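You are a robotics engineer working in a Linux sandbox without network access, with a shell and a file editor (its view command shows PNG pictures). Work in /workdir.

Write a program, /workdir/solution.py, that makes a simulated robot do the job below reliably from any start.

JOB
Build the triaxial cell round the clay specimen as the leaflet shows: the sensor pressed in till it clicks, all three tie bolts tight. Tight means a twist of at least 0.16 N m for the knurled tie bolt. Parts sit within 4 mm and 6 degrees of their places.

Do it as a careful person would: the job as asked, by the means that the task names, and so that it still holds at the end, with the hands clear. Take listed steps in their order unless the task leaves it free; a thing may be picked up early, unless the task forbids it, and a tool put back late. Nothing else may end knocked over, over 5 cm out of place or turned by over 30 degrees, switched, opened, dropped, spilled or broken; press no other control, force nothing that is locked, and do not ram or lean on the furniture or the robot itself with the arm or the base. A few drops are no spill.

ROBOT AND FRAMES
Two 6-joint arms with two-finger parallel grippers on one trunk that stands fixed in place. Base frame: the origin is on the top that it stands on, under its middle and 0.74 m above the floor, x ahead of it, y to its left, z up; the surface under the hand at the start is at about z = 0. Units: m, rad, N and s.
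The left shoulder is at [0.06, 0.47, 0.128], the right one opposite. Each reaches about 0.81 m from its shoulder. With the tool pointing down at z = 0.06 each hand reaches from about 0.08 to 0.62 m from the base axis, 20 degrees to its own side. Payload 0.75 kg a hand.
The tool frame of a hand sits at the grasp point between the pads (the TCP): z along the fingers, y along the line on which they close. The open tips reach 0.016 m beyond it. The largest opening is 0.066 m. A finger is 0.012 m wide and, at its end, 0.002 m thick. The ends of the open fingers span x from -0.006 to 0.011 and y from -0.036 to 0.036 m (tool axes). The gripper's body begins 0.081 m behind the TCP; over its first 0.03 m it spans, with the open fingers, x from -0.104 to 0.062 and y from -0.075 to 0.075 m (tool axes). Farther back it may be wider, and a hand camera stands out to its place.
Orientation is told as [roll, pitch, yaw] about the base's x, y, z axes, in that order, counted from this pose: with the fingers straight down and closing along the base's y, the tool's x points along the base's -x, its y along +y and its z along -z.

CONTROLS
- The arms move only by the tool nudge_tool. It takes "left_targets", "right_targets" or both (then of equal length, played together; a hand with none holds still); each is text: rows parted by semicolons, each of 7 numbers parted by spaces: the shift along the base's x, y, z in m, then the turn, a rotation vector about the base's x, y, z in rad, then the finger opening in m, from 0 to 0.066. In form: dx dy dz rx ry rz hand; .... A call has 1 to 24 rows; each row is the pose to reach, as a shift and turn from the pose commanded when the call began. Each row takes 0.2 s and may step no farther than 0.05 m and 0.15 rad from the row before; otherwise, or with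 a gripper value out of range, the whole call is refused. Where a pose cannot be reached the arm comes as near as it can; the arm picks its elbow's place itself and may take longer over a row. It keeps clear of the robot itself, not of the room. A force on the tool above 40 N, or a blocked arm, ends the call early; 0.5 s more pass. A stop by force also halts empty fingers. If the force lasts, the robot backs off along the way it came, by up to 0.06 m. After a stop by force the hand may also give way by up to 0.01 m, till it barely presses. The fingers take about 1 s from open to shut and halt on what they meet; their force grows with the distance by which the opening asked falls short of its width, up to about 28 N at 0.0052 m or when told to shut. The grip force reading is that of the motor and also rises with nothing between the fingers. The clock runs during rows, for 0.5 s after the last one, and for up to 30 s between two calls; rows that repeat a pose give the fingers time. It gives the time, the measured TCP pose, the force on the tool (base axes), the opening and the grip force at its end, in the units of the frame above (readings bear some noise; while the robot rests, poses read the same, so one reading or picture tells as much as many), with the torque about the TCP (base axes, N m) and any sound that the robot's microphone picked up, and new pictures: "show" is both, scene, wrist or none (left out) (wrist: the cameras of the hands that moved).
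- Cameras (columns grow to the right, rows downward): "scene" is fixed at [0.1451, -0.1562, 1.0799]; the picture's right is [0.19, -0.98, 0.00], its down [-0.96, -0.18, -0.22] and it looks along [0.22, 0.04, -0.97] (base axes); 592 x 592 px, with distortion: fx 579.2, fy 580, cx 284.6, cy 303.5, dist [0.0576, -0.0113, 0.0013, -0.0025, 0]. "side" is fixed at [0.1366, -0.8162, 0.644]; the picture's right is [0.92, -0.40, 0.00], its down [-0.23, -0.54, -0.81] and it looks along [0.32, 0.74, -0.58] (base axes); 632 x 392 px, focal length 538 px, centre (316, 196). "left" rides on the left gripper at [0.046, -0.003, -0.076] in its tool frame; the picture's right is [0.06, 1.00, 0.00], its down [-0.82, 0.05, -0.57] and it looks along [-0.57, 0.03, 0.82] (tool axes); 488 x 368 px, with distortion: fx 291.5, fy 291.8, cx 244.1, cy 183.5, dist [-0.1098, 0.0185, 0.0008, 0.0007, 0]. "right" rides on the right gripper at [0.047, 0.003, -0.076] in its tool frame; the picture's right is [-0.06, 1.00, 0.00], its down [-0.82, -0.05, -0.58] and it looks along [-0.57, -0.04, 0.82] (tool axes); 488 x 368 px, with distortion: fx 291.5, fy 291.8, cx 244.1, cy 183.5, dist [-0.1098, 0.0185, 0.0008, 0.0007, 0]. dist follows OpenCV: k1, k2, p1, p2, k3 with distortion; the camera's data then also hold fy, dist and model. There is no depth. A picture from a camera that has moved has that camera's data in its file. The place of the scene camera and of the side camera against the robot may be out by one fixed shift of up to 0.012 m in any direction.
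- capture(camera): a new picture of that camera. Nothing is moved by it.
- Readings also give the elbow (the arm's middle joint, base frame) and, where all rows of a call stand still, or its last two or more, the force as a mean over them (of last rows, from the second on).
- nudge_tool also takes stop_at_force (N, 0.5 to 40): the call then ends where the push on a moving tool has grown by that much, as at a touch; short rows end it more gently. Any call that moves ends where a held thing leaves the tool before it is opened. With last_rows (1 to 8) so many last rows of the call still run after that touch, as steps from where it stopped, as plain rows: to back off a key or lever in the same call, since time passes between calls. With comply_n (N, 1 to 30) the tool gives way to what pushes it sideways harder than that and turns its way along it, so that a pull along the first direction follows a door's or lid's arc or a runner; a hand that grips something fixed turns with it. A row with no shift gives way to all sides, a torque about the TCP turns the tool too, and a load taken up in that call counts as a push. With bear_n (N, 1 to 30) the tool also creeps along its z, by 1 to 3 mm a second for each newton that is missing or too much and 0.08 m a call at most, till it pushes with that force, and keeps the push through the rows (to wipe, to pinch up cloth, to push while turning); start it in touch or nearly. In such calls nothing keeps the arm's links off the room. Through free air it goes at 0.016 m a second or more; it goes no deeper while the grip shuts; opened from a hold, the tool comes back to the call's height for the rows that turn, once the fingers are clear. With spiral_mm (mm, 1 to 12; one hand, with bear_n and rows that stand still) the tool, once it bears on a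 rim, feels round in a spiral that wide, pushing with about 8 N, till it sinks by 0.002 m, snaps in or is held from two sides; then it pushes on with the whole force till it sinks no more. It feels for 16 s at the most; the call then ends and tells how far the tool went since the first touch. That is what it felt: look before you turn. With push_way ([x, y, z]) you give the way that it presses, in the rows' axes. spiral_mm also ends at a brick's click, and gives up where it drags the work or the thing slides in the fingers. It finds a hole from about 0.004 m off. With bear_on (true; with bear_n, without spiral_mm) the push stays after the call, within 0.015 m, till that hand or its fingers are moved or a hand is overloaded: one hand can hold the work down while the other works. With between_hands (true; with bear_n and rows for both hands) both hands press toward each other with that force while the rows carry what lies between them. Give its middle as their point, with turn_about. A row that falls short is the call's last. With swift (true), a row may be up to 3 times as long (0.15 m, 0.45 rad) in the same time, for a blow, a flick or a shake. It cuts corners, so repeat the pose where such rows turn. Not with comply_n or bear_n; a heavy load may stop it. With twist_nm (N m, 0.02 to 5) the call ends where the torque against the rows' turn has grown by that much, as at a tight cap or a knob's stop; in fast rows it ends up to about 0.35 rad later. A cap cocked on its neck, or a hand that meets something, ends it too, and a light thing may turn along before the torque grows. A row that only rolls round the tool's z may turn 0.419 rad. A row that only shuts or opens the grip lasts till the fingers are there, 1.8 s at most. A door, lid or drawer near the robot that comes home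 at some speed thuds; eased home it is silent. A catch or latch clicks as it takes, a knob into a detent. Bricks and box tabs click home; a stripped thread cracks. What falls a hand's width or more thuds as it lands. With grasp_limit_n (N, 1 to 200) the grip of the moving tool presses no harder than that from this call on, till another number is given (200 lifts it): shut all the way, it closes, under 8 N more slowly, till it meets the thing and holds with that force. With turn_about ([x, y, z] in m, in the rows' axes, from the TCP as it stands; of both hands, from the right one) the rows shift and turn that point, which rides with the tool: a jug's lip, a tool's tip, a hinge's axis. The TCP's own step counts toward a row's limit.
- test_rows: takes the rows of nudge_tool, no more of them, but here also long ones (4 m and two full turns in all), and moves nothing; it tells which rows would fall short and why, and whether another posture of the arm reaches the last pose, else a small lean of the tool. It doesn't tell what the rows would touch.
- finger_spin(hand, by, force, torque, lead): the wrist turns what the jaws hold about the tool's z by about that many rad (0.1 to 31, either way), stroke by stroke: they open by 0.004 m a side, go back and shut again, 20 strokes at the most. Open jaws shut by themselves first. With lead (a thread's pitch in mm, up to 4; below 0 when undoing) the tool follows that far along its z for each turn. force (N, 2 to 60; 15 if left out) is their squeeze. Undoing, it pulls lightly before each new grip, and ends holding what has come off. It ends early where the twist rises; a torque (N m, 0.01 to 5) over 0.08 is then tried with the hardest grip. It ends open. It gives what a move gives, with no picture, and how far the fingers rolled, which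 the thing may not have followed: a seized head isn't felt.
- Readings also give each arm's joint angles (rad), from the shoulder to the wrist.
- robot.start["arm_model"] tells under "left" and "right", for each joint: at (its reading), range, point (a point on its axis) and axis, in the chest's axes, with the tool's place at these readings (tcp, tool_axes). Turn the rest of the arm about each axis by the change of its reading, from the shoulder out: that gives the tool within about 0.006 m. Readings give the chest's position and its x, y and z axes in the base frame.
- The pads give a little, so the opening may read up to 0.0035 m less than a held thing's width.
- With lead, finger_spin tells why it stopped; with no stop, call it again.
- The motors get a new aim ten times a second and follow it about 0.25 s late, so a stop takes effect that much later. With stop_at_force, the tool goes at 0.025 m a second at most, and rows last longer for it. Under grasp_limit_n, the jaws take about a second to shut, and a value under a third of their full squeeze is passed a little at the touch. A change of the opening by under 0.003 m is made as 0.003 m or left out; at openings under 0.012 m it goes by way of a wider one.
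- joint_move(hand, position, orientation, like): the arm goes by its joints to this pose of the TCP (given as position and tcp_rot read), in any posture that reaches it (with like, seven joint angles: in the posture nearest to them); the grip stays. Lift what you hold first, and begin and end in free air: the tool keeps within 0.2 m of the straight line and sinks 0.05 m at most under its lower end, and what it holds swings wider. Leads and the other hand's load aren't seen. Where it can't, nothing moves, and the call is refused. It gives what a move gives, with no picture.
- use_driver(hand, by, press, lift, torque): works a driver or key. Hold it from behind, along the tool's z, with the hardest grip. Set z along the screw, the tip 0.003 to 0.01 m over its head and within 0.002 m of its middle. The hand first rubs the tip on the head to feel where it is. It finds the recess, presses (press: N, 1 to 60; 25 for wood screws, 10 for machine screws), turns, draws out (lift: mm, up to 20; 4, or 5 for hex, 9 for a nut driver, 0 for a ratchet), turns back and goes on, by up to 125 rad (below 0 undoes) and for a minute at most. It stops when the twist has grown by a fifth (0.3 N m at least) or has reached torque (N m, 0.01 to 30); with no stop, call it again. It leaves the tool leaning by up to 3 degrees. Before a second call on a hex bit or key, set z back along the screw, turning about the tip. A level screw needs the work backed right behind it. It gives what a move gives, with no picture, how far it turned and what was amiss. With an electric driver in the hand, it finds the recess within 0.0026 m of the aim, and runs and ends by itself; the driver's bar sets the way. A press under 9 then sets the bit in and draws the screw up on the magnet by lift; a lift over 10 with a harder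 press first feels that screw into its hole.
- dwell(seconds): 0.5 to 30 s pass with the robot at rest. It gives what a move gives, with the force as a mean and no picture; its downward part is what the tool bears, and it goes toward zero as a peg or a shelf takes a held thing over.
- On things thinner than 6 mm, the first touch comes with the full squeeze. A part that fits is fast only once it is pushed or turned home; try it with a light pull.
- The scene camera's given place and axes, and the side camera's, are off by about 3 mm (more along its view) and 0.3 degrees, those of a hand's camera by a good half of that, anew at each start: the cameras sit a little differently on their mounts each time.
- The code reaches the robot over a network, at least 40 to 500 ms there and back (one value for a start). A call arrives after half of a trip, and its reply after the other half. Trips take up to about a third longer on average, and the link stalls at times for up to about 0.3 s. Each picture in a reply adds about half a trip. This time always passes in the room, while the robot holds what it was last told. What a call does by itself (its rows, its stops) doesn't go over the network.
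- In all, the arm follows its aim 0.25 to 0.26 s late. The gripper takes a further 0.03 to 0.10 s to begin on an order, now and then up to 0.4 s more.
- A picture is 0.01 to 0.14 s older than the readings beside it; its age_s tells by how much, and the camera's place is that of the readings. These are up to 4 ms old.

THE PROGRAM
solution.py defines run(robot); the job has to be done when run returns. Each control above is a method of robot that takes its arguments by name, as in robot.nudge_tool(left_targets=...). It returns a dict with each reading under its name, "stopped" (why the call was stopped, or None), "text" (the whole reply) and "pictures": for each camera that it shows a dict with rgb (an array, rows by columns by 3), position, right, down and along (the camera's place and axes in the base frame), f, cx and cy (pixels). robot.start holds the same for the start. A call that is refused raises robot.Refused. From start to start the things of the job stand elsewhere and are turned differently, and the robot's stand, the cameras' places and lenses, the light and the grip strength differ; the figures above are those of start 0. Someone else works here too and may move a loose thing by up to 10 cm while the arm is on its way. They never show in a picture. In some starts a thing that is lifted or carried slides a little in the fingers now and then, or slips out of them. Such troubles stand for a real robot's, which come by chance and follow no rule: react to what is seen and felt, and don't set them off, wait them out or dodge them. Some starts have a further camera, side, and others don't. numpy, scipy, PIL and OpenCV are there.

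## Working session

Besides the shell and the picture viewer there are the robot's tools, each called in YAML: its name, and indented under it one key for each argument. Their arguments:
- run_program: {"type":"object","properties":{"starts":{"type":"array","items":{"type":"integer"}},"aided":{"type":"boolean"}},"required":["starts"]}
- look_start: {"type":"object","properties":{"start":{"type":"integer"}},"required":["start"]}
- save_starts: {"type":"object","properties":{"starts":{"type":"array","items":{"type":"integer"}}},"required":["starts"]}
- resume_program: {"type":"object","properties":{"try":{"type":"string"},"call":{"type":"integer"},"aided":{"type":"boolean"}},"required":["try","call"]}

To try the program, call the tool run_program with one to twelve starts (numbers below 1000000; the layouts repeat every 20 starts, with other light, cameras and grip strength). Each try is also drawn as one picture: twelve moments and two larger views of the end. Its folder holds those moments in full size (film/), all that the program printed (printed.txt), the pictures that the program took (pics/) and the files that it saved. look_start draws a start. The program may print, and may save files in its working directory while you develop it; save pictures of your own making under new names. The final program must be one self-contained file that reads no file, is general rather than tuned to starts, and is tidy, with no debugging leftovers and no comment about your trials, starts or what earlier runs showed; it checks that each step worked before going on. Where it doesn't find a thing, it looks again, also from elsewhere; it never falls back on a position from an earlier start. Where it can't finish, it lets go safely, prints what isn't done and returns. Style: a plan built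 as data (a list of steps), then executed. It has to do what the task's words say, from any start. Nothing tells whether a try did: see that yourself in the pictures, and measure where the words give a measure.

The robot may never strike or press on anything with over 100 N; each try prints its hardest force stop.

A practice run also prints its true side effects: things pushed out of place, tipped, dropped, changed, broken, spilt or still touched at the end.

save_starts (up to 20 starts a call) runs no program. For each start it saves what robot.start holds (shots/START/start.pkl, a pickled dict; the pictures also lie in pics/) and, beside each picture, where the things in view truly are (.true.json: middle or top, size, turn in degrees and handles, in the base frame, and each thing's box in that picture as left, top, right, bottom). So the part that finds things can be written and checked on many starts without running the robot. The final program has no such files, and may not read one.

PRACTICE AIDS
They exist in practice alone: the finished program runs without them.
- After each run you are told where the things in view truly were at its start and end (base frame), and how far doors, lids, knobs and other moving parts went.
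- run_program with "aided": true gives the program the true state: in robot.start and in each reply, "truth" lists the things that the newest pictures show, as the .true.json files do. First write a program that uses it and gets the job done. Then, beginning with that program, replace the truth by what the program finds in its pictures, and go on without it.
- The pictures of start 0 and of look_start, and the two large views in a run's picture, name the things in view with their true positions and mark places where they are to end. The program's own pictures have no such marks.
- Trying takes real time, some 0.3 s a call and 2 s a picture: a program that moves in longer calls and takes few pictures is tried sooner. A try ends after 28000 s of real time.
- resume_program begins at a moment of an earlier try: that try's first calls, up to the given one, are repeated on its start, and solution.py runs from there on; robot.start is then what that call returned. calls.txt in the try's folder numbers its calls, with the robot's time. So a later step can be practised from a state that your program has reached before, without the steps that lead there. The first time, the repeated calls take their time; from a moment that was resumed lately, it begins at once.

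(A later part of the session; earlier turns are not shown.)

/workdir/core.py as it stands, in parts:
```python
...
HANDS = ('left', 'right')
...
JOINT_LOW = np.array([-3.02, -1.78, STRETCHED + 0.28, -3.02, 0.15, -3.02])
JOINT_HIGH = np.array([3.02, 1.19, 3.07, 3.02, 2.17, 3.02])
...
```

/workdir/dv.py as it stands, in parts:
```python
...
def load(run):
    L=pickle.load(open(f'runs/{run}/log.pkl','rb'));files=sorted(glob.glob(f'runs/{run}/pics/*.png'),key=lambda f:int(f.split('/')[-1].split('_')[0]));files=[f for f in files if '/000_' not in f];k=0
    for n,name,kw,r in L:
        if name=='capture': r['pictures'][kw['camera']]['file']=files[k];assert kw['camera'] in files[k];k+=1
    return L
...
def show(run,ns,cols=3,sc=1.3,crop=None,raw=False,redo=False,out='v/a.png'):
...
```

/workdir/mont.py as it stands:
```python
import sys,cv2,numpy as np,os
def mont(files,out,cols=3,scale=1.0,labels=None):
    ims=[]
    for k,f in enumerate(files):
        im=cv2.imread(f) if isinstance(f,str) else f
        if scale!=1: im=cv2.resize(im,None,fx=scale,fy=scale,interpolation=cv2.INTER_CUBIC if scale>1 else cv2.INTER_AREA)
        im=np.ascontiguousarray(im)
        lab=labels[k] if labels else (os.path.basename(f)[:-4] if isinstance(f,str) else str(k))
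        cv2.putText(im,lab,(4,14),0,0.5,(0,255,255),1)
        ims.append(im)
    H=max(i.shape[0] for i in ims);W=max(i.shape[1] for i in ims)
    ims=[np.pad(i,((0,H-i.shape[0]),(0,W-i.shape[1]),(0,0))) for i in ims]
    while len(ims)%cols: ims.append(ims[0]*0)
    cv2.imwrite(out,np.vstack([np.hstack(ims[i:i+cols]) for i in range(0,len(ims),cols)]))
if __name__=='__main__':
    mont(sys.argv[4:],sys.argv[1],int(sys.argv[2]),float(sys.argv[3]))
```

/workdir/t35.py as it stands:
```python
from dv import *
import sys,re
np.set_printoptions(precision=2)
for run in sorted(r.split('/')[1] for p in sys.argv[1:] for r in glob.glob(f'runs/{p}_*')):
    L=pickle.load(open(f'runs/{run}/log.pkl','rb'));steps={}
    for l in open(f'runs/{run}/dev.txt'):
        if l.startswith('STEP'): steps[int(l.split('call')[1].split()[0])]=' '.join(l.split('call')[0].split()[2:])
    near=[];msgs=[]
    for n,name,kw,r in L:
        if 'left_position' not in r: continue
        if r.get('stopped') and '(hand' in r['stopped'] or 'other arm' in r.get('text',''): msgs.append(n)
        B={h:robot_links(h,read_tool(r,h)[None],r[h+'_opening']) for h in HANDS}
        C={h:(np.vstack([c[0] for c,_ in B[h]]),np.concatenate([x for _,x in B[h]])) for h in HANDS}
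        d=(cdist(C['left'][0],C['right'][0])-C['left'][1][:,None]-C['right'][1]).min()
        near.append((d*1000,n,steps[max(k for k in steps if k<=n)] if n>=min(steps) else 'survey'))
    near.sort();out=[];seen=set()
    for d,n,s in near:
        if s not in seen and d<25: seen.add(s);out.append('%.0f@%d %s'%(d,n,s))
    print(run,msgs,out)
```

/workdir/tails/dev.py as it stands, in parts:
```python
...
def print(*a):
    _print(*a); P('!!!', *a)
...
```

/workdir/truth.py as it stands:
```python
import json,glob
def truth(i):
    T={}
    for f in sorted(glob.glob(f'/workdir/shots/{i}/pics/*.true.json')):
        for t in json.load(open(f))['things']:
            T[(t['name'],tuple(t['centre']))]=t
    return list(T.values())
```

```bash
cd /workdir && cat dv.py | head -80; ls runs/032_start532; grep -n "" runs/032_start532/printed.txt | head -30; awk '/^ *(43[0-9]|4[4-9][0-9]) /' runs/032_start532/dev.txt | head -5; wc runs/032_start532/dev.txt
```

```text
"""offline helpers"""
import os;os.environ['OPENBLAS_NUM_THREADS']='1'
from core import *
import core,pickle,time,json,glob
from mont import mont
from truth import truth
np.set_printoptions(precision=1,suppress=True,linewidth=200)
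NM={'triaxial cell base':'base','porous stone':'stone','clay specimen':'clay','loading cap':'cap','clear tube':'tube','head plate':'head','loading ram':'ram','pressure sensor':'sensor','knurled tie bolt':'bolt','bolt rack':'rack','leaflet':'leaflet'}
def true_poses(Tr):
    out={};cnt={}
    for t in Tr:
        if t['name'] not in NM: continue
        k=NM[t['name']];R=turn(Z,np.radians(t['yaw']));p=np.array(t['centre'],float)
        if k=='sensor': R=R@turn(X,np.pi/2)
        else: p[2]=t['foot_top_z'][0]
        if k=='base': p=p+R@[0,.0265,0]
        if k=='rack': p=p+R@[0,.042,0]
        if k=='leaflet': p=p+R@[0,-.0965,0]
        if k in('stone','bolt'): cnt[k]=cnt.get(k,0)+1;k+=' %d'%cnt[k]
        out[k]=rigid(R,p)
    return out
def err(name,pose,TP):
    c=[(norm((pose-M)[:2,3]),M) for k,M in TP.items() if k.split()[0]==name.split()[0]]
    if not c: return np.full(4,np.nan)
    M=min(c,key=lambda c:c[0])[1];s=SHAPES[name].symmetry
    yaw=wrap(bearing(pose[:3,2])-bearing(M[:3,2])) if name=='sensor' else wrap(bearing(pose[:3,0])-bearing(M[:3,0]),2*np.pi/s) if s else 0
    return np.r_[(pose-M)[:3,3]*1000,np.degrees(yaw)]
def draw(view,world,sc=1,eyes=None):
    im=cv2.resize(view.rgb[...,::-1].astype(np.uint8),None,fx=sc,fy=sc,interpolation=cv2.INTER_CUBIC);e=eyes or Eyes(world,None)
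    for n in world.shape:
        fr=world.seen_from(view.camera,n)[0];o=Fitter(view,world.shape[n],e.screens(view,n)).visible(fr)
        col={True:(0,255,0),False:(0,0,255),None:(255,0,255)}[getattr(view,'seen',{}).get(n,True)]
        for u in view.project(carry(fr,o.points)): cv2.circle(im,tuple(np.round(((u+.5)*sc-.5)*16).astype(int)),10,col,-1,cv2.LINE_AA,4)
    return im
class Still:
    def __init__(s,pics): s.pics=pics
    def picture(s,c): return s.pics[c]
def load(run):
    L=pickle.load(open(f'runs/{run}/log.pkl','rb'));files=sorted(glob.glob(f'runs/{run}/pics/*.png'),key=lambda f:int(f.split('/')[-1].split('_')[0]));files=[f for f in files if '/000_' not in f];k=0
    for n,name,kw,r in L:
        if name=='capture': r['pictures'][kw['camera']]['file']=files[k];assert kw['camera'] in files[k];k+=1
    return L
class Replay(Arms):
    """steps through a log up to each next capture"""
    def __init__(s,run):
        s.L=load(run);s.start=s.reply=s.L[0][3];s.world=World(s.start);s.robot=s;s.k=0
    def next(s):
        while s.k+1<len(s.L):
            s.k+=1;n,name,kw,r=s.L[s.k]
            if name=='capture': return kw['camera']
            if 'left_position' in r: s.take_in(r)
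    def capture(s,camera):
        r=s.L[s.k][3];p=r['pictures'][camera];return {'pictures':{camera:dict(p,rgb=cv2.imread(p['file'])[...,::-1])}}
SW=[r.split('/')[1] for r in sorted(glob.glob('runs/01[01]_*'))]
def rel(w,TP,thr=1.2):
    N=[n for n in w.shape if n not in SCENERY];E=np.array([err(n,w.pose(n),TP) for n in N]);P=np.array([w.pose(n)[:2,3]*1000 for n in N]);ok=np.isfinite(E[:,0])&(norm(E[:,:2]-np.nanmedian(E[:,:2],0),axis=1)<12)
    A=np.zeros((len(N),2,3));A[:,0,0]=A[:,1,1]=1;A[:,0,2]=-P[:,1];A[:,1,2]=P[:,0];x=np.linalg.lstsq(A[ok].reshape(-1,3),E[ok,:2].ravel(),rcond=None)[0];R=E[:,:2]-A@x
    return 'rms %.2f '%np.sqrt((R[ok]**2).mean())+' '.join('%s(%.0f %.0f)'%(n,*r) for n,r in zip(N,R) if not norm(r)<thr*1.4)+' yaw '+' '.join('%s %.1f'%(n[:2],e[3]-np.degrees(x[2])) for n,e in zip(N,E) if n in('base','head','sensor'))
def looks(run):
    L={n:r for n,name,kw,r in load(run) if name=='capture'};out={}
    for n,cam,seen,frames,st in pickle.load(open(f'runs/{run}/looks.pkl','rb')): out[n]=(cam,seen,frames,st,L[n])
    return out
def relook(entry):
    """world as it was before the look, eyes, view"""
    cam,seen,frames,st,r=entry;d=pickle.loads(st);w=World.__new__(World);w.__dict__.update(d,shape={n:SHAPES[n] for n in d['shape']},cov=d['cov'].astype(float))
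    p=r['pictures'][cam];e=Eyes(w,Still({cam:dict(p,rgb=cv2.imread(p['file'])[...,::-1])}));return w,e,e.view(cam)
def show(run,ns,cols=3,sc=1.3,crop=None,raw=False,redo=False,out='v/a.png'):
    K=looks(run);ims=[];ns=[n for n in ns if n in K]
    for n in ns:
        cam,seen,frames,st,r=K[n];w,e,v=relook(K[n])
        if redo: v=e.look(cam);frames={k:w.seen_from(cam,k)[0] for k in w.shape};seen=v.seen
        im=cv2.resize(v.rgb[...,::-1].astype(np.uint8),None,fx=sc,fy=sc,interpolation=cv2.INTER_CUBIC)
        for k,fr in frames.items():
            if raw or k not in w.shape or k in SCENERY: continue
            o=Fitter(v,SHAPES[k],e.screens(v,k)).visible(fr);col={True:(0,255,0),False:(0,0,255),None:(255,0,255)}[seen.get(k)]
            for u in v.project(carry(fr,o.points)): cv2.circle(im,tuple(np.round(((u+.5)*sc-.5)*16).astype(int)),9,col,-1,cv2.LINE_AA,4)
        if crop:
            k,z,size=crop;u=v.project(carry(frames[k],np.array([z if np.ndim(z) else [0,0,z]])*MM))[0];im=cv2.getRectSubPix(im,(int(size*sc),)*2,tuple(map(float,(u+.5)*sc-.5)))
        ims.append(im)
    mont(ims,out,cols,1,[f'{n} {K[n][0]}' for n in ns])
calls.txt
dev.txt
film
film.png
log.pkl
looks.pkl
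pics
printed.txt
solution.py
state_119.pkl
state_149.pkl
state_182.pkl
state_212.pkl
state_254.pkl
state_286.pkl
state_332.pkl
state_436.pkl
state_49.pkl
state_493.pkl
state_494.pkl
state_495.pkl
state_496.pkl
state_581.pkl
state_88.pkl
1:LAY bolt 2 [ 180. -270.    0.] heading 298
2:find again bolt 2 359
3:start bolt 3: the bolt 3 cannot be held true to its seat
4:start bolt 3: the bolt 3 is already fast in its seat
5:find again bolt 3 478
6:LAY ram [ 180. -270.    0.] heading 298
7:LAY trouble the ram has left the hand
8:find again ram 515
9:fit ram: the ram is not where it was
10:find again ram 531
11:calls 49 88 119 149 182 212 254 286 332 436 493 494 495 496 581
  432 move r 82 rows t=859 miss [ -1.4   2.1 -13.4] 
  433 move r 7 rows t=862 miss [  0.6  -1.8 -12.6] 
  434 look right ok: hd b1 b2  
  435 look left ok: be hd sr te b2  
  437 look scene ok: be hd sr b1 b2 b3  
  664  6137 28690 runs/032_start532/dev.txt
```

```bash
cd /workdir && cat src/g_arms.py src/d_world.py; python3 t35.py 032
```

```text
# ---------------------------------------------------------------- driving the arms

COMPLIANCE = np.array([6.4, 6.4, 2.9, 20, 15, 66]) / 1000
SAG_PER_TORQUE = np.array([0, 2.95, 1.4, 9.5, 7.0, 0]) / 1000
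FRICTION_BAND = np.array([2.2, 8.5, 8.0, 2.6, 3.2, 2.8]) / 1000
BAND_PER_TORQUE = np.array([0, 1.35, 0, 0, 0, 0]) / 1000
AIM_SCATTER = np.array([1.5, 1.8, 2.5, 2.5, 2.7, 3.2]) / 1000
AIM_LOW, AIM_HIGH = JOINT_LOW - [0.015, 0.015, 0.2, 0.015, 0.1, 0.015], JOINT_HIGH + 0.015
ROW_SHIFT, ROW_TURN, ROWS_PER_CALL = 0.048, 0.145, 24


def weight_torques(angles):
    """What the arm's own weight asks of each joint."""
    tool, motions = forward(angles)
    elbow = turn(Z, angles[0]) @ turn(Y, angles[1]) @ UPPER_ARM
    wrist, hand = carry(tool, np.array([-HAND_LENGTH * Z, [-0.01, 0, -0.115]]))
    torques = np.zeros(6)
    for centre, weight, joints in ((0.6 * elbow, 7.85, 2), ((elbow + wrist) / 2, 8.34, 4), (hand, 9.81, 6)):
        torques[:joints] -= weight * (motions[:3] - skew(centre) @ motions[3:])[2, :joints]
    return torques


def torques_under(angles, force, point=None):
    """What a force asks of each joint. Its point is told from the shoulder, or else lies between the pads."""
    tool, motions = forward(angles)
    return motions.T @ np.r_[force, np.cross(carry(tool, PAD * Z)[0] if point is None else point, force)]


def sag(angles, load):
    """How far the joints give under the arm's own weight and that of a held part."""
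    return SAG_PER_TORQUE * weight_torques(angles) + COMPLIANCE * torques_under(angles, -load * Z)


def friction_band(angles, load):
    return FRICTION_BAND + BAND_PER_TORQUE * np.abs(weight_torques(angles) + torques_under(angles, -load * Z))


def tool_read_at(hand, angles):
    return shift(SHOULDER[hand]) @ forward(angles)[0]


def gap(first, second):
    """How far apart two frames lie, and by how much they are turned."""
    step = log6(inv(first) @ second)
    return norm(step[:3]), norm(step[3:])


def eased(count):
    """Shares of a way, one for each row, that start and end gently."""
    steps = np.minimum(np.minimum(np.arange(count), np.arange(count)[::-1]) + 0.7, 3)
    return np.cumsum(steps) / steps.sum()


def stray(misses):
    """The largest of some misses, where those in height count less."""
    return norm(misses * [1, 1, 0.45], axis=-1).max()


class Arms:
    """Moves the arms to true poses, making up for the joints' friction, sag and reading errors."""

    def __init__(self, robot, world):
        self.robot, self.world, self.reply = robot, world, robot.start
        self.command, self.heard = {}, ''
        self.jaws = dict.fromkeys(HANDS, WIDE_OPEN)
        self.trim = {hand: np.zeros(6) for hand in HANDS}

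    def call(self, control, **arguments):
        try:
            self.reply = reply = getattr(self.robot, control)(**arguments)
        except self.robot.Refused as refusal:
            raise Trouble(f'the robot refused: {refusal}') from refusal
        self.heard += reply['text'].partition('heard:')[2].partition('\n')[0]
        for hand in HANDS:
            self.world.note_angles(hand, read_angles(reply, hand, [read_tool(reply, hand)]))
            self.world.opening[hand] = reply[f'{hand}_opening']
        return reply

    def picture(self, camera):
        picture = self.robot.capture(camera=camera)['pictures'][camera]
        if camera in HANDS:
            tools = [read_tool(self.reply, camera), read_camera(picture) @ inv(self.world.lens_as_read[camera])]
            self.world.note_angles(camera, read_angles(self.reply, camera, tools))
        return picture

    def load(self, hand):
        held = self.world.held(hand)
        return SHAPES[held].grip.weight if held else 0

    def resting_aims(self, hand, readings):
        """The commands under which the arm, with its load and without friction, rests at these readings."""
        return readings - np.apply_along_axis(sag, -1, readings, self.load(hand)) + self.trim[hand]

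    def anchor(self, hand):
        """Tells an arm to stay where it is, so that its command is known: at first, and after a stop has reset it."""
        self.command[hand] = read_tool(self.reply, hand)
        frame = tool_read_at(hand, np.clip(self.resting_aims(hand, self.world.angles[hand]), AIM_LOW, AIM_HIGH))
        with suppress(Trouble):
            self.call('joint_move', hand=hand, position=list(frame[:3, 3]), like=list(self.reply[f'{hand}_joint angles']),
                      orientation=list(Rotation.from_matrix(frame[:3, :3] @ FINGERS_DOWN).as_euler('xyz')))
            self.command[hand] = frame

    def send(self, hand, frames, **options):
        """Plays commanded frames as rows; says why they were cut short, if they were."""
        for first in range(0, len(frames), ROWS_PER_CALL):
            chunk, origin = frames[first:first + ROWS_PER_CALL], self.command[hand]
            rows = [np.r_[frame[:3, 3] - origin[:3, 3], log6(frame @ inv(origin))[3:], self.jaws[hand]] for frame in chunk]
            text = ';'.join(' '.join(f'{number:.6f}' for number in row) for row in rows)
            reply = self.call('nudge_tool', **{f'{hand}_targets': text}, **options)
            if reply['stopped'] or 'out of reach' in reply['text']:
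                for side in HANDS if 'other arm' in reply['text'] else [hand]:
                    self.anchor(side)
                return reply['stopped'] or 'out of reach'
            self.command[hand] = chunk[-1]
        return None

    def play(self, hand, aims, **options):
        """Plays commanded joint angles, with rows put in where a step would be too long."""
        frames = [self.command[hand]]
        for aim in np.clip(aims, AIM_LOW, AIM_HIGH):
            last, frame = frames[-1], tool_read_at(hand, aim)
            count = int(np.max(np.divide(gap(last, frame), (ROW_SHIFT, ROW_TURN)))) + 1
            frames += [last @ exp6(log6(inv(last) @ frame) * (k + 1) / count) for k in range(count)]
        return self.send(hand, frames[1:], **options)

    def follow(self, hand, tools, **options):
        """Takes the tool through true frames, one for each row, as far as the arm reaches."""
        readings = self.world.angles_for(hand, np.array(tools))
        count = np.cumprod(((readings > AIM_LOW) & (readings < AIM_HIGH)).all(1)).sum()
        stopped = self.drive(hand, readings[:count], **options) if count else None
        return stopped or ('out of reach' if count < len(tools) else None)

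    def drive(self, hand, readings, free=True, **options):
        """Takes the joints through readings, one for each row. In free air it learns from what is left over."""
        path = np.vstack([self.world.angles[hand], readings])
        way = np.clip(np.diff(path, axis=0) / 0.0005, -1, 1) * (np.ptp(path, axis=0) > 0.0012)
        rest, push = self.resting_aims(hand, path), way * [friction_band(angles, self.load(hand)) for angles in readings]
        aims = [rest[0] + push[0]] if len(readings) > 1 else []
        stopped = self.play(hand, aims + list(rest[1:] + push) + [rest[-1] + push[-1]] * 2 + [rest[-1]], **options)
        if free and not stopped:
            left_over = np.clip(path[-1] - self.world.angles[hand], -0.015, 0.015) * np.abs(way[-1])
            learned = np.where(np.abs(left_over) > 2.2 * AIM_SCATTER, 0.6, 0.25) * left_over
            self.trim[hand] = np.clip(self.trim[hand] + learned, -0.025, 0.025)
        return stopped

    def line(self, hand, goal, step=0.01, **options):
        """Goes to a frame in a straight line, by about that much in each row."""
        start = self.world.tool(hand)
        way = log6(inv(start) @ goal)
        count = int(max(norm(way[:3]) / step, norm(way[3:]) / 0.07)) + 1
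        return self.follow(hand, [start @ exp6(way * share) for share in eased(count)], **options)

    def circle(self, hand, axis, grasp, angle, step=0.016, **options):
        """Goes round an axis, from a grasp given in that axis's frame."""
        def tools(shares):
            return axis @ rigid(turn(Z, angle * shares)) @ grasp

        length = joint_length(np.diff(self.world.angles_for(hand, tools(np.linspace(0, 1, 20))), axis=0)).sum()
        return self.follow(hand, tools(eased(int(length / step) + 4)), **options)

    def settle(self, hand, goal, within, points=PAD * Z, **options):
        """Corrects the arm till points that ride with the tool are where the goal puts them."""
        for _ in range(3):
            there = stray(carry(self.world.tool(hand), points) - carry(goal, points)) < within
            if there or self.line(hand, goal, 0.007, **options):
                return

    def push(self, hand, force, point):
        """Leans the joints so that the tool bears with a force on a point that it touches, and eases off again."""
        angles = self.world.angles[hand]
        give = COMPLIANCE * torques_under(angles, force, point - SHOULDER[hand])
        give += np.clip(give / 0.01, -1, 1) * friction_band(angles, self.load(hand))
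        shares = np.array([0.2, 0.4, 0.6, 0.8, 1, 1, 1, 1, 0.6, 0.3, 0.1])
        return self.play(hand, self.resting_aims(hand, angles) + np.outer(shares, give))

    def grip(self, hand, opening, **options):
        self.jaws[hand] = opening
        return self.send(hand, [self.command[hand]] * 2, **options)


# ---------------------------------------------------------------- the filter

SLACK = spread(0.6, 2.0)
PAD = 10 * MM       # from the tool's origin to the middle of the pads


class World:
    """What is known of the parts and of the robot's errors: named blocks of six numbers, filtered."""

    def __init__(self, start):
        self.value, self.block, self.cov = {}, {}, np.zeros((0, 0))
        self.shape, self.holder = {}, {}
        self.angles, self.opening, self.lens_as_read = {}, {}, {}
        for hand in HANDS:
            tool = read_tool(start, hand)
            self.lens_as_read[hand] = inv(tool) @ read_camera(start['pictures'][hand])
            self.angles[hand] = read_angles(start, hand, [tool])
            self.opening[hand] = start[f'{hand}_opening']
            self.put((hand, 'mount'), shift(SHOULDER[hand]), spread(6, 6))
            self.put((hand, 'joints'), np.zeros(6), np.array([12, 10, 10, 40, 30, 45]) / 1000)
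            self.put((hand, 'slack'), np.eye(4), SLACK)
            self.put((hand, 'lens'), self.lens_as_read[hand], spread(1.5, 4))
        self.put('scene', read_camera(start['pictures']['scene']), spread(7, 5))

    def put(self, name, value, sigma):
        """Starts a block afresh."""
        if name not in self.block:
            self.block[name] = slice(len(self.cov), len(self.cov) + 6)
            self.cov = np.pad(self.cov, (0, 6))
        self.value[name] = value
        self.cov[self.block[name]] = self.cov[:, self.block[name]] = 0
        self.loosen(name, sigma)

    def loosen(self, name, sigma, axes=np.eye(4)):
        self.cov[self.block[name], self.block[name]] += scatter(sigma, axes)

    def add(self, name, shape, pose, sigma, holder=None):
        self.shape[name], self.holder[name] = shape, holder
        self.put(name, pose, sigma)

    def forget(self, name):
        self.shape.pop(name, None)
        self.holder[name] = None

    def note_angles(self, hand, angles):
        """Takes in a reading; the farther the arm has gone, the more of its slack is new."""
        kept = np.exp(-norm(angles - self.angles[hand]) / 0.4) * 0.93
        name = hand, 'slack'
        self.value[name] = exp6(kept * log6(self.value[name]))
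        self.cov[self.block[name]] *= kept
        self.cov[:, self.block[name]] *= kept
        self.loosen(name, SLACK * np.sqrt(1 - kept ** 2))
        self.angles[hand] = angles

    def chain(self, name, parent=None):
        """The frame of a block on top of its parent, and its motion for each number of the state."""
        frame, slope = parent or (np.eye(4), np.zeros((6, len(self.cov))))
        frame, slope = frame @ self.value[name], slope.copy()
        slope[:, self.block[name]] += adjoint(frame)
        return frame, slope

    def chain_tool(self, hand):
        mount, slope = self.chain((hand, 'mount'))
        tool, motions = forward(self.angles[hand] + self.value[hand, 'joints'])
        slope[:, self.block[hand, 'joints']] = adjoint(mount) @ motions
        return self.chain((hand, 'slack'), (mount @ tool, slope))

    def chain_camera(self, camera):
        return self.chain((camera, 'lens'), self.chain_tool(camera)) if camera in HANDS else self.chain(camera)

    def chain_holder(self, holder):
        return holder and (self.chain_tool(holder) if holder in HANDS else self.chain_part(holder))

    def chain_part(self, name):
        return self.chain(name, self.chain_holder(self.holder[name]))

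    def tool(self, hand):
        return self.chain_tool(hand)[0]

    def camera(self, camera):
        return self.chain_camera(camera)[0]

    def pose(self, name):
        return self.chain_part(name)[0]

    def held(self, hand):
        return next((name for name, holder in self.holder.items() if holder == hand), None)

    def in_hand(self, name):
        return self.holder[name] in HANDS

    def pads(self, name):
        """The middle of the pads in the frame of the part that they hold."""
        return inv(self.value[name]) @ shift(PAD * Z)

    def solids(self, but=()):
        """The fixtures and the parts that are not in a hand."""
        return Solids([(FIXTURES, np.eye(4))] + [(shape, self.pose(name)) for name, shape in self.shape.items()
                                                 if name not in but and not self.in_hand(name)])

    def angles_for(self, hand, tools):
        """The joint readings at which the tool truly has these frames."""
        nominal = inv(self.value[hand, 'mount']) @ tools @ inv(self.value[hand, 'slack'])
        return inverse(nominal) - self.value[hand, 'joints']

    def tools_at(self, hand, readings):
        nominal = np.array([forward(angles + self.value[hand, 'joints'])[0] for angles in readings])
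        return self.value[hand, 'mount'] @ nominal @ self.value[hand, 'slack']

    def seen_from(self, camera, name):
        """A part's frame in a camera's, and its motion in its own axes for each number of the state."""
        (eye, eye_slope), (pose, slope) = self.chain_camera(camera), self.chain_part(name)
        return inv(eye) @ pose, adjoint(inv(pose)) @ (slope - eye_slope)

    def hand_over(self, name, holder):
        """From now on the part rides with this hand or this other part, or with nothing."""
        pose, slope = self.chain_part(name)
        parent, parent_slope = self.chain_holder(holder) or (np.eye(4), 0)
        change = np.eye(len(self.cov))
        change[self.block[name]] = adjoint(inv(pose)) @ (slope - parent_slope)
        self.cov = change @ self.cov @ change.T
        self.value[name], self.holder[name] = inv(parent) @ pose, holder

    def grasp(self, name, hand):
        """The fingers have shut on a part: its axis now lies midway between them."""
        self.hand_over(name, hand)
        self.shape[name] = SHAPES[name]
        self.loosen(name, spread([1, 1, 0.4], [12, 12, 8]))
        points = self.shape[name].grip.height * Z + [[0, 0, 0], [0, 0, 0.03]]

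        def miss_and_slope():
            across = self.value[name][1, :3]
            slope = np.zeros((2, len(self.cov)))
            slope[:, self.block[name]] = np.c_[[across] * 2, np.cross(points, across)]
            return -carry(self.value[name], points)[:, 1], slope
        self.update(miss_and_slope, np.diag(np.array([0.25, 0.6]) ** -2) / MM ** 2)

    def update(self, miss_and_slope, weight, pull=0):
        """An iterated Kalman update. The function gives what the state misses a measurement by, and its slope."""
        before, step = dict(self.value), np.zeros(len(self.cov))
        for _ in range(2):
            miss, slope = miss_and_slope()
            gain = self.cov @ slope.T @ inv(weight @ slope @ self.cov @ slope.T + np.eye(len(miss)))
            step = gain @ (weight @ (miss + slope @ step) + pull)
            for name, value in before.items():
                part = step[self.block[name]]
                self.value[name] = value + part if value.ndim == 1 else value @ exp6(part)
        self.cov -= gain @ weight @ slope @ self.cov
        self.cov = (self.cov + self.cov.T) / 2
032_start520 [] ['24@304 fit tube']
032_start522 [] []
032_start523 [] []
032_start524 [] []
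032_start529 [] []
032_start532 [] []
032_start535 [] []
032_start539 [] ['25@119 press in sensor']
```

```bash
cd /workdir && awk '$1+0>=436 && $1+0<=500 || !/^ *[0-9]/' runs/032_start532/dev.txt | sed -n '/start bolt 3/,/fit ram/p' | cut -c1-200 | head -120
```

```text
STEP 9 start bolt 3 call 436 cpu 95 mem 364
  437 look scene ok: be hd sr b1 b2 b3  
TAKE bolt 3 right cost 1.0 o49 [-0.7  7. ]
  439 move r 15 rows t=874 miss [-3.  -5.5 -4.6] 
  440 look right ok: b3  
  441 move r 5 rows t=878 miss [ 0.3 -3.8 -6.9] 
  442 look right ok: b3  
  443 move r 2 rows t=880 miss [-0.5 -2.2 -4.2] 
  444 move r 1 rows t=882 miss [-0.3 -0.2 -4.1] 
  445 move r 1 rows t=883 miss [-0.5 -0.4 -3.9] 
  446 move r 2 rows t=885 miss [-0.1 -0.1 -4.2] tz -0.01 
  447 look right ok: b3  
  448 move r 1 rows t=887 miss [-0.1 -0.2 -3.7] tz -0.01 
  449 move r 1 rows t=889 miss [ 0.2 -0.1 -3.2] tz 0.00 
  450 move r 1 rows t=890 miss [ 0.2 -0.1 -3. ] tz -0.02 
  451 grip r 0 -> 26.700000000000003 24.4 
  452 move r 6 rows t=895 miss [-2.8 -0.5 -6.1] tz 0.01 
  453 look right ok: b3  
     offset bolt 3 [  91.6 -328.4   20.9] lean 0.7 
     in hand vs plan [-1.  -0.2  4.3  5.8  7.6 -0.6]
  455 move l 36 rows t=906 miss [-0.2 -0.2 -1.4] 
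  457 move r 24 rows t=914 miss [ 1.8  0.3 -4.3] 
  458 look right ok: be hd sr b2 b3  
  459 look left ok: be hd sr te rm b1 b2 b3  
     offset bolt 3 [ -8.  -19.1  18.7] lean 1.4 
  460 move r 2 rows t=917 miss [ 1.5  0.2 -4.6] 
  461 move r 1 rows t=918 miss [ 1.5  0.4 -4.4] 
  462 move r 1 rows t=920 miss [ 1.7  0.6 -4.1] 
  463 look right ok: be hd sr b2 b3  
  464 look left ok: be hd sr te rm b1 b2 b3  
     offset bolt 3 [ -8.5 -19.8   6.6] lean 1.2 
  465 move r 1 rows t=923 miss [ 1.5  0.8 -4.2] 
  466 move r 1 rows t=924 miss [ 1.7  1.  -4.2] 
  467 move r 1 rows t=926 miss [ 1.5  0.9 -4.1] 
  468 look right ok: be hd sr b2 b3  
  469 look left ok: be hd sr te rm b1 b2 b3  
     offset bolt 3 [ -8.3 -19.4   6.7] lean 1.3 
  470 move r 1 rows t=928 miss [ 2.   1.4 -4.5] 
  471 move r 1 rows t=930 miss [ 1.8  1.1 -4.4] 
  472 move r 1 rows t=932 miss [ 1.   0.7 -4.5] 
  473 look right ok: be hd sr b2 b3  
  474 look left ok: be hd sr te rm b1 b2 b3  
     offset bolt 3 [ -8.7 -19.    6.3] lean 1.3 
!!! start bolt 3: the bolt 3 cannot be held true to its seat
  475 move r 3 rows t=935 miss [ 0.7  0.4 -6.8] tz 0.05 
  476 move r 1 rows t=937 miss [ 1.2  1.1 -4. ] tz 0.03 
  477 grip r 41 -> 40.7 0.0 
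  478 move r 8 rows t=942 miss [-0.2 -0.6 -8.3]  heard: thud
!!! start bolt 3: the bolt 3 is already fast in its seat
!!! find again bolt 3 478
  479 look scene ok: be hd sr b1 b2  
  480 move r 6 rows t=946 miss [-1.2  0.5 -9.2] 
  481 look right ok: be hd sr te b1 b2  
  482 move r 7 rows t=950 miss [-0.7 -0.4 -7.2] 
  483 look right ok: be hd sr te b1 b2  
  485 move l 29 rows t=960 miss [ 0.1 -1.2 -1.6] 
  486 move r 12 rows t=965 miss [ 2.   0.8 -9.4] 
  487 look right ok: be hd sr te b1 b2  
  488 move r 13 rows t=971 miss [-1.7  1.1 -5. ] 
  489 look right ok: be hd te rm b1  
  490 move r 9 rows t=977 miss [-2.5  0.8 -6.9] 
  491 look right ok: be hd sr te b3  
     FOUND bolt 3 [ 296.9 -151.3    2.8] lean 86
  492 look scene ok: be hd sr b1 b2 b3  
STEP 10 tighten bolt 1 call 493 cpu 108 mem 364
STEP 11 tighten bolt 2 call 494 cpu 108 mem 364
STEP 12 tighten bolt 3 call 495 cpu 108 mem 364
STEP 13 fit ram call 496 cpu 108 mem 364
```

```bash
cd /workdir && cat > t37.py <<'E'
from dv import *
import sys
np.set_printoptions(precision=3,suppress=True)
run,a,b=sys.argv[1],int(sys.argv[2]),int(sys.argv[3])
for n,name,kw,r in load(run):
    if a<=n<=b and name=='nudge_tool':
        h='left' if 'left_targets' in kw else 'right'
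        rows=kw[h+'_targets'].split(';')
        print(n,h,len(rows),np.array(r[h+'_position']),np.array(r[h+'_joint angles']),np.array(r[h+'_ft_force']).round(0),r['stopped'],np.array(rows[-1].split(),float)[:3]*1000)
print(JOINT_LOW,JOINT_HIGH)
E
python3 t37.py 032_start532 452 478; python3 -c "
from dv import *
show('032_start532',[463,464,473,474],cols=2,sc=1.3)"
```

```text
452 right 10 [ 0.409 -0.449  0.225] [ 0.047 -0.086  0.     1.682  0.024  1.463  0.005] [-4.  0. -8.] None [-2.156  0.118 47.837]
454 left 24 [0.333 0.035 0.181] [ 1.019  0.197  0.     1.564 -0.028  0.846 -0.08 ] [ 10. -14.   3.] None [-49.064   9.354 106.043]
455 left 16 [0.248 0.    0.094] [ 1.241  0.23   0.     1.895 -0.374  0.365  0.496] [ 1.  0. -1.] None [-81.923 -37.66  -96.086]
456 right 24 [ 0.317 -0.161  0.223] [ 0.834  0.086  0.     1.487  0.087  1.487 -0.691] [ -8. -10.  -7.] None [-92.814 291.708  -5.321]
457 right 5 [ 0.307 -0.148  0.222] [ 0.873  0.103  0.     1.47   0.091  1.492 -0.74 ] [ 1.  1. -2.] None [-11.627   8.245   3.008]
460 right 6 [ 0.307 -0.148  0.21 ] [ 0.873  0.105  0.     1.508  0.091  1.456 -0.74 ] [-2. -3. -4.] None [  0.262   0.381 -12.163]
461 right 4 [ 0.307 -0.148  0.21 ] [ 0.873  0.105  0.     1.508  0.091  1.456 -0.74 ] [3. 3. 0.] None [-0.154  0.172 -0.12 ]
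462 right 4 [ 0.307 -0.148  0.21 ] [ 0.873  0.105  0.     1.506  0.091  1.456 -0.733] [-2. -4. -6.] None [-0.139  0.156 -0.132]
465 right 4 [ 0.306 -0.148  0.21 ] [ 0.873  0.105  0.     1.506  0.091  1.456 -0.733] [ 0. -0. -2.] None [-0.082  0.183  0.199]
466 right 4 [ 0.307 -0.147  0.21 ] [ 0.873  0.105  0.     1.506  0.091  1.454 -0.733] [ 3.  2. -0.] None [-0.06   0.084 -0.153]
467 right 4 [ 0.306 -0.147  0.21 ] [ 0.874  0.105  0.     1.506  0.089  1.456 -0.735] [ 2.  2. -0.] None [ 0.018  0.023 -0.148]
470 right 4 [ 0.307 -0.147  0.21 ] [ 0.874  0.105  0.     1.506  0.089  1.452 -0.735] [7. 8. 6.] None [-0.107 -0.088  0.007]
471 right 4 [ 0.307 -0.147  0.21 ] [ 0.874  0.103  0.     1.508  0.089  1.452 -0.735] [6. 8. 5.] None [-0.084  0.071  0.008]
472 right 4 [ 0.306 -0.148  0.21 ] [ 0.874  0.103  0.     1.508  0.091  1.456 -0.735] [2. 5. 1.] None [-0.091  0.077  0.009]
475 right 7 [ 0.307 -0.147  0.21 ] [ 0.874  0.103  0.     1.508  0.091  1.452 -0.735] [ 2.  1. -1.] None [0.81  0.797 2.35 ]
476 right 4 [ 0.307 -0.146  0.206] [ 0.874  0.103  0.     1.522  0.091  1.433 -0.737] [3. 5. 3.] None [ 0.29   0.269 -7.002]
477 right 2 [ 0.307 -0.146  0.206] [ 0.874  0.103  0.     1.522  0.093  1.431 -0.737] [5. 4. 2.] None [0. 0. 0.]
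478 right 12 [ 0.305 -0.157  0.267] [ 0.859  0.08   0.     1.347  0.096  1.628 -0.74 ] [ 1.  1. -0.] None [ -2.729 -10.78   63.463]
[-3.02  -1.78   0.476 -3.02   0.15  -3.02 ] [3.02 1.19 3.07 3.02 2.17 3.02]
```

View /workdir/v/a.png

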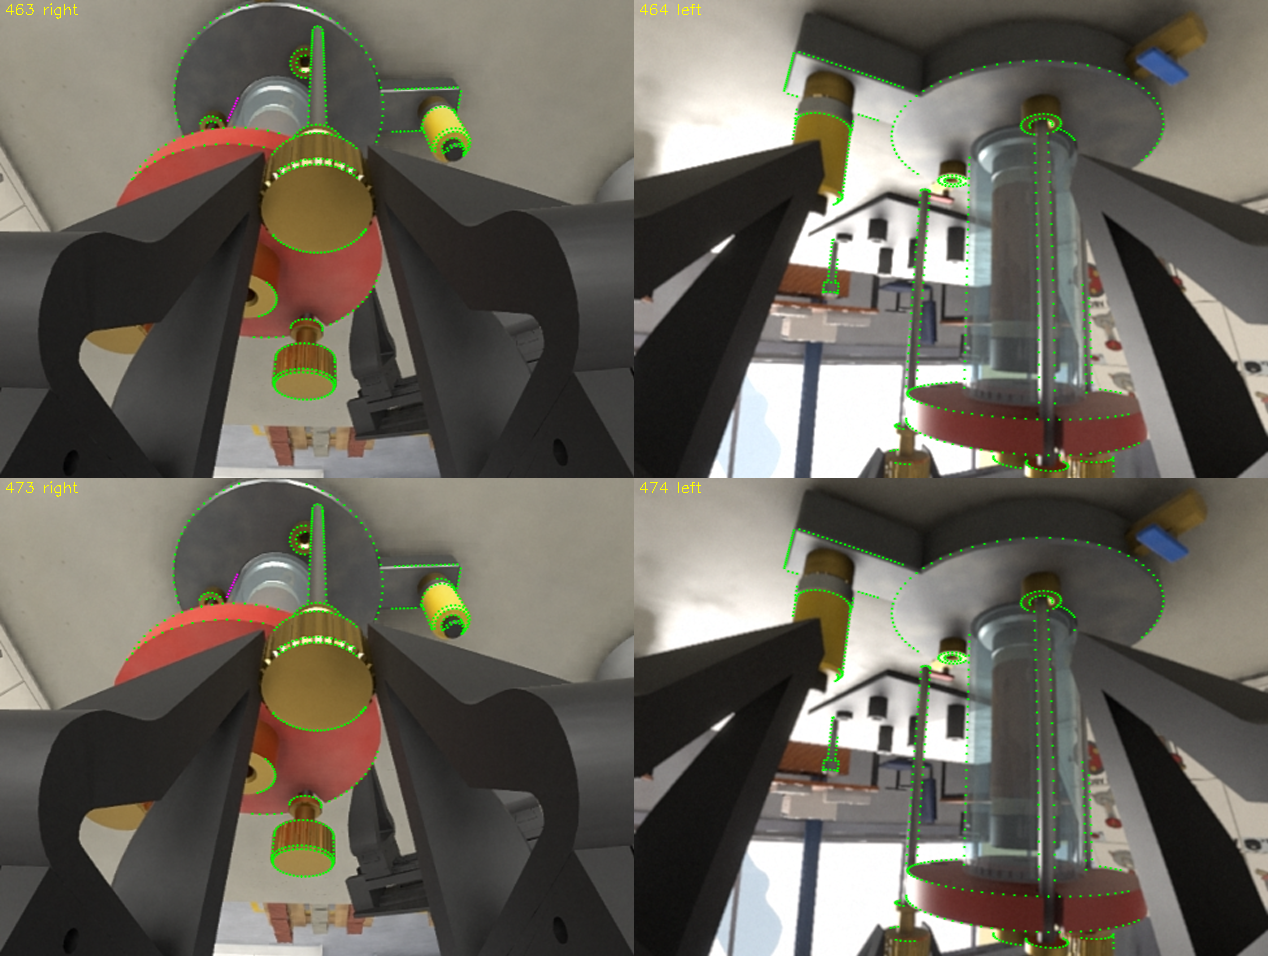

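```bash
cd /workdir && cat mk; cat build.py; ls tails; cat > t38.py <<'E'
from dv import *
import sys
np.set_printoptions(precision=1,suppress=True)
for run in sys.argv[1:]:
  for f in sorted(glob.glob(f'runs/{run}/state_*.pkl'),key=lambda f:int(f.split('_')[-1][:-4])):
    s=pickle.load(open(f,'rb'))
    if f.endswith('_49.pkl'): print(type(s), s.keys() if hasattr(s,'keys') else len(s))
    try: print(f,{h:v*1000 for h,v in s['trim'].items()})
    except Exception as e: print(e);break
E
python3 t38.py 032_start532
```

```text
#!/bin/bash
# ./mk "dict(...)" [tail]
echo "CFG = ${1:-dict()}" > tails/cfg.py; python3 build.py tails/log.py tails/cfg.py tails/dev.py $2
"""build.py [dev-tail.py]: joins src/* into solution.py"""
import sys,glob
src=''.join(open(f).read() for f in sorted(glob.glob('/workdir/src/[a-z]_*.py')))
open('/workdir/core.py','w').write(src)
for f in sys.argv[1:]: src+='\n\n'+open(f).read()
open('/workdir/solution.py','w').write(src)
compile(src,'solution.py','exec')
cfg.py
dev.py
log.py
stiff.py
sweep.py
x.py
<class 'tuple'> 5
tuple indices must be integers or slices, not str
```

```bash
cd /workdir && cat tails/dev.py tails/log.py | cut -c1-260
```

```text
import os as _os, traceback as _tb, sys as _sys
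np.set_printoptions(precision=1, suppress=True, linewidth=200)
_OUT = open('dev.txt', 'w')
def P(*a):
    _print(*a, file=_OUT, flush=True)
_print = print
def print(*a):
    _print(*a); P('!!!', *a)
def lean(frame): return np.arccos(np.clip(frame[2, 2], -1, 1))
def _wrap(cls, name, after=None, before=None):
    f = getattr(cls, name)
    def g(self, *a, **k):
        if before: before(self, *a, **k)
        r = f(self, *a, **k)
        if after: after(self, r, *a, **k)
        return r
    setattr(cls, name, g)
_LOOKS = []
def _look(self, view, camera):
    n = self.arms.robot.n
    _LOOKS.append((n, camera, dict(view.seen), {k: self.world.seen_from(camera, k)[0] for k in self.world.shape}, _pk.dumps(self._before)))
    bad = [k for k, s in view.seen.items() if s is False]
    P(f'  {n} look {camera} ok:', ''.join(k[0] + k[-1] + ' ' for k, s in view.seen.items() if s), 'BAD' * bool(bad), *bad)
_v = Eyes.view
def _view(self, camera):
    v = _v(self, camera); self._before = dict(self.world.__dict__, shape=list(self.world.shape), value=dict(self.world.value), cov=self.world.cov.astype(np.float32), angles=dict(self.world.angles), holder=dict(self.world.holder)); return v
Eyes.view = _view
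_wrap(Eyes, 'look', _look)
def _follow(self, r, hand, tools, free=True, **k):
    tools = self.world.tools_at(hand, tools)
    d = (self.world.tool(hand) - tools[-1])[:3, 3] * 1000
    P(f'  {self.robot.n} move {hand[0]} {len(tools)} rows t={self.reply["time_s"]:.0f} miss', d, *(['tz %.2f' % self.reply[hand + '_wrist_torque'][2]] if k.get('free') is False or not free else []), r or '', *[l for l in self.reply['text'].split('\n') if 'hear
_wrap(Arms, 'drive', _follow)
_wrap(Arms, 'grip', lambda self, r, hand, opening, **k: P(f'  {self.robot.n} grip {hand[0]} {opening*1000:.0f} ->', self.reply[hand + '_opening'] * 1000, self.reply[hand + '_gripper_force'], r or ''))
_wrap(Arms, 'circle', before=lambda self, hand, axis, grasp, angle, *a, **k: P('     circle %.2f' % angle, k.get('twist_nm', '')))
def _see(self, r, name, cameras):
    st = self._step; pose = self.world.pose(name)
    P('     offset', name, self.misses(name, self.seat(st))[0] * 1000, 'lean %.1f' % np.degrees(lean(pose)), '' if r else 'UNSEEN')
_wrap(Job, 'see', _see)
_wrap(Job, 'reach_for', before=lambda self, name, choice: P('TAKE', name, choice.hand, 'cost %.1f o%.0f' % (choice.cost, choice.opening * 1000), np.degrees(to_polar(choice.hand, self.world.pose(name) @ choice.grasp)[3:5])))
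_wrap(Job, 'take', lambda self, r, step, choice: P('     in hand vs plan', log6(choice.grasp @ self.world.value[step.part]) * 1000))
_wrap(Planner, 'choose_for_turning', lambda self, r, *a: P('     ARC %.2f' % r[1]))
_wrap(Job, 'lower', before=lambda self, *a, **k: P('     LOWER'))
_wrap(Job, 'find_again', lambda self, r, name, *a: P('     FOUND', name, self.world.pose(name)[:3, 3] * 1000, 'lean %.0f' % np.degrees(lean(self.world.pose(name)))), lambda self, name, *a: print('find again', name, self.arms.robot.n))
def _save(job, robot, k):
    _pk.dump((k, {**job.world.__dict__, 'shape': list(job.world.shape)}, {a: b for a, b in job.arms.__dict__.items() if a not in ('robot', 'world', 'reply')},
              {a: b for a, b in job.eyes.__dict__.items() if a not in ('arms', 'world', '_before')}, {a: b for a, b in job.__dict__.items() if a not in ('arms', 'world', 'eyes', 'planner', 'works', '_step')}), open(f'state_{robot.n}.pkl', 'wb'))
def _restore(robot, path):
    k, w, a, e, j = _pk.load(open(path, 'rb'))
    class _R: start = robot.start
    _W = World.__init__; World.__init__ = lambda s, start: s.__dict__.update(w, shape={n: SHAPES[n] for n in w['shape']})
    job = Job(robot); World.__init__ = _W
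    job.arms.__dict__.update(a); job.eyes.__dict__.update(e); job.__dict__.update(j)
    robot.n = int(path.split('_')[-1][:-4])
    return job, k
def _lay(job, st):
    name, w, pl = st.part, job.world, job.planner
    job.check_table(); pose = w.pose(name); rng = np.random.default_rng(job.arms.robot.n)
    places = table_grid(0.03, (0.15, -0.42), (0.52, 0.4)); room = w.solids([name]).distance(places + 0.02 * Z, 0.15)
    score = np.minimum(room, 0.12) - 0.15 * norm(places - pose[:3, 3], axis=1)
    for place in places[np.argsort(-score)[:40:2]]:
        for heading in rng.permutation(12) * 0.52:
            spot = rigid(turn(Z, heading), place) @ lying_frame(SHAPES[name])
            if w.solids([name]).distance(carry(spot, skin(SHAPES[name]))).min() < 0.025: continue
            for yaw in rng.permutation(6) * 0.52:
                turned = pose @ rigid(turn(Z, yaw))
                choice = pl.choose(name, turned, pl.endings(name, turned, spot, [LIFT * Z]))
                if choice.cost < 9:
                    w.value[name] = w.value[name] @ rigid(turn(Z, yaw)); print('LAY', name, place * 1000, 'heading %.0f' % np.degrees(heading))
                    try:
                        job.take(st, choice)
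                        cameras = job.bring(name, lambda: spot, TABLE_APPROACH)
                        job.arms.line(job.busy, job.tool_for(name, shift(1 * MM * Z) @ spot), 0.005, free=False)
                        job.let_go(name)
                    except Trouble as t:
                        print('LAY trouble', t)
                        if job.busy: job.let_go(name)
                    near = shift(place + [0.03, -0.02, 0.0]); job.origin[name] = near; w.value[name] = near
                    try: job.find_again(name)
                    except Trouble as t: print('LAY', t)
                    return
    print('LAY impossible', name)
def run(robot):
    robot = Logged(robot); cfg = CFG; calls = []
    try:
        if 'state' in cfg:
            job, first = _restore(robot, '/workdir/runs/' + cfg['state'])
        else:
            job, first = Job(robot), 0
            job.survey()
        for k, st in list(enumerate(plan()))[first:cfg.get('last', 99)]:
            job.arms.call('dwell', seconds=0.5); _save(job, robot, k); job._step = st
            P('STEP', k, st.work, st.part, 'call', robot.n, 'cpu %.0f' % _time.process_time(), 'mem', __import__('resource').getrusage(0).ru_maxrss // 1024); calls.append(robot.n)
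            if cfg.get('lay'):
                if st.work == 'tighten': continue
                group = cfg['lay'][int(abs(robot.start['left_position'][1]) * 1e4) % len(cfg['lay'])]
                if st.part in group: _lay(job, st)
            if not job.carry_out(st):
                print('GAVE UP', st.work, st.part); break
        for hand in HANDS: job.park(hand)
        job.arms.call('dwell', seconds=0.5); _save(job, robot, k + 1)
        P('END', {n: (inv(job.world.pose('base')) @ job.world.pose(n))[:3, 3] * 1000 for n in job.world.shape if job.world.holder[n]})
    except Exception:
        print(_tb.format_exc()[-600:])
    finally:
        _print('calls', *calls, robot.n)
        robot.dump(); _pk.dump(_LOOKS, open('looks.pkl', 'wb'))
import pickle as _pk, time as _time
class Logged:
    def __init__(s, robot, n0=0):
        s.robot, s.start, s.Refused, s.log, s.n = robot, robot.start, robot.Refused, [], n0
        s.log.append((n0, 'start', {}, s.strip(robot.start)))
    def strip(s, r):
        r = dict(r); r['pictures'] = {c: {k: v for k, v in p.items() if k != 'rgb'} for c, p in r.get('pictures', {}).items()}
        return r
    def __getattr__(s, name):
        def call(**kw):
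            s.n += 1
            r = getattr(s.robot, name)(**kw)
            s.log.append((s.n, name, kw, s.strip(r)))
            if r.get('time_s', 0) > CFG.get('cap', 3300): raise RuntimeError('TIME CAP')
            return r
        return call
    def dump(s):
        _pk.dump(s.log, open('log.pkl', 'wb'))
```

```bash
cd /workdir && cat > t38.py <<'E'
from dv import *
import sys
np.set_printoptions(precision=0,suppress=True)
for pat in sys.argv[1:]:
 for run in sorted(glob.glob(f'runs/{pat}*')):
  T=[]
  for f in sorted(glob.glob(f'{run}/state_*.pkl'),key=lambda f:int(f.split('_')[-1][:-4])):
    s=pickle.load(open(f,'rb'))[2]['trim'];T.append([s[h]*1000 for h in HANDS])
  T=np.array(T)
  if len(T): print(run[5:],'L',T[:,0].min(0),T[:,0].max(0),'R',T[:,1].min(0),T[:,1].max(0))
E
python3 t38.py 031 032
```

```text
031_start500 L [ -2. -10.  -8.  -2.  -2.  -3.] [2. 1. 5. 1. 9. 3.] R [-4. -2. -7.  0. -2. -4.] [0. 4. 5. 6. 6. 1.]
031_start501 L [-1. -1. -5. -9. -0. -1.] [1. 4. 0. 2. 7. 9.] R [-2. -2. -5. -3. -3. -4.] [2. 6. 3. 4. 3. 5.]
031_start502 L [-3. -5. -3. -3. -3. -8.] [2. 2. 8. 7. 4. 2.] R [-1. -3. -8. -2. -2. -2.] [2. 5. 1. 5. 6. 2.]
031_start503 L [-0. -1. -8. -2. -0. -4.] [1. 4. 0. 2. 5. 3.] R [-4. -2. -4. -3. -1. -4.] [1. 3. 2. 2. 3. 3.]
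031_start505 L [-3. -5. -4. -2. -0. -1.] [2. 2. 5. 3. 7. 2.] R [-2. -3. -6. -2. -4. -9.] [2. 5. 6. 9. 2. 4.]
031_start506 L [ 0. -2. -4. -3. -5. -2.] [1. 2. 4. 2. 3. 3.] R [-1. -2. -5. -1. -2. -2.] [2. 2. 4. 2. 4. 2.]
031_start508 L [-1. -3. -2. -2. -4. -4.] [4. 3. 7. 0. 4. 5.] R [-3. -3. -4. -0. -3. -8.] [-0.  1.  4.  5.  1.  1.]
031_start509 L [-25.  -3. -24.  -7.  -5.  -2.] [ 0. 20.  8.  8.  7. 25.] R [-0. -4. -4. -3. -2. -0.] [3. 5. 5. 1. 5. 5.]
031_start513 L [ -2.  -5.  -3.  -4.  -2. -12.] [2. 3. 4. 7. 4. 4.] R [-3. -3. -9. -2. -3. -5.] [2. 5. 4. 2. 7. 2.]
031_start514 L [-3. -2. -3. -1. -2. -2.] [-0.  7.  3.  1.  3. -0.] R [-3. -4. -6. -4. -3. -1.] [1. 4. 3. 2. 5. 6.]
031_start517 L [-1. -3. -6. -7. -1. -8.] [ 4.  3. -0.  8.  5.  1.] R [-2. -1. -2. -2. -4. -1.] [2. 2. 2. 0. 2. 6.]
031_start519 L [-0. -5. -7. -4. -4. -3.] [ 2.  5. 10.  1.  1.  5.] R [ -1.  -2. -12.  -0.  -1.  -3.] [0. 8. 2. 2. 8. 2.]
032_start520 L [-2. -8. -6. -6. -5. -1.] [ 5.  2. 11.  0.  7.  8.] R [ -2.  -7.  -3. -10.  -7.  -3.] [3. 3. 8. 2. 1. 8.]
032_start522 L [-1. -2. -6. -8. -3. -2.] [1. 4. 4. 4. 5. 7.] R [-1. -2. -2. -1. -1. -2.] [1. 3. 6. 4. 3. 1.]
032_start523 L [-2. -1. -6. -4. -2. -6.] [1. 2. 4. 5. 5. 7.] R [-3. -2. -4. -0. -2. -5.] [1. 3. 5. 5. 5. 1.]
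032_start524 L [-2. -4. -4. -1. -2. -3.] [3. 2. 5. 3. 2. 5.] R [-3. -3. -8. -1. -2. -3.] [2. 4. 5. 2. 5. 3.]
032_start529 L [-1. -3. -6. -2. -3. -4.] [1. 5. 5. 4. 3. 1.] R [-3. -4. -2. -0. -4. -2.] [2. 2. 6. 2. 0. 1.]
032_start532 L [-0. -1. -5. -4. -2. -3.] [0. 3. 0. 3. 6. 6.] R [-21.  -7. -25. -15.  -3.  -0.] [ 2.  7.  0.  9. 25. 25.]
032_start535 L [-1. -2. -5. -2. -2. -4.] [2. 3. 3. 1. 3. 2.] R [ 0. -2. -4. -1. -4. -6.] [1. 2. 6. 5. 2. 2.]
032_start539 L [-3. -3. -9. -3. -1. -2.] [ 1.  5. -0.  4.  4.  2.] R [-1. -2. -2. -7. -2. -2.] [1. 3. 2. 2. 1. 8.]
```

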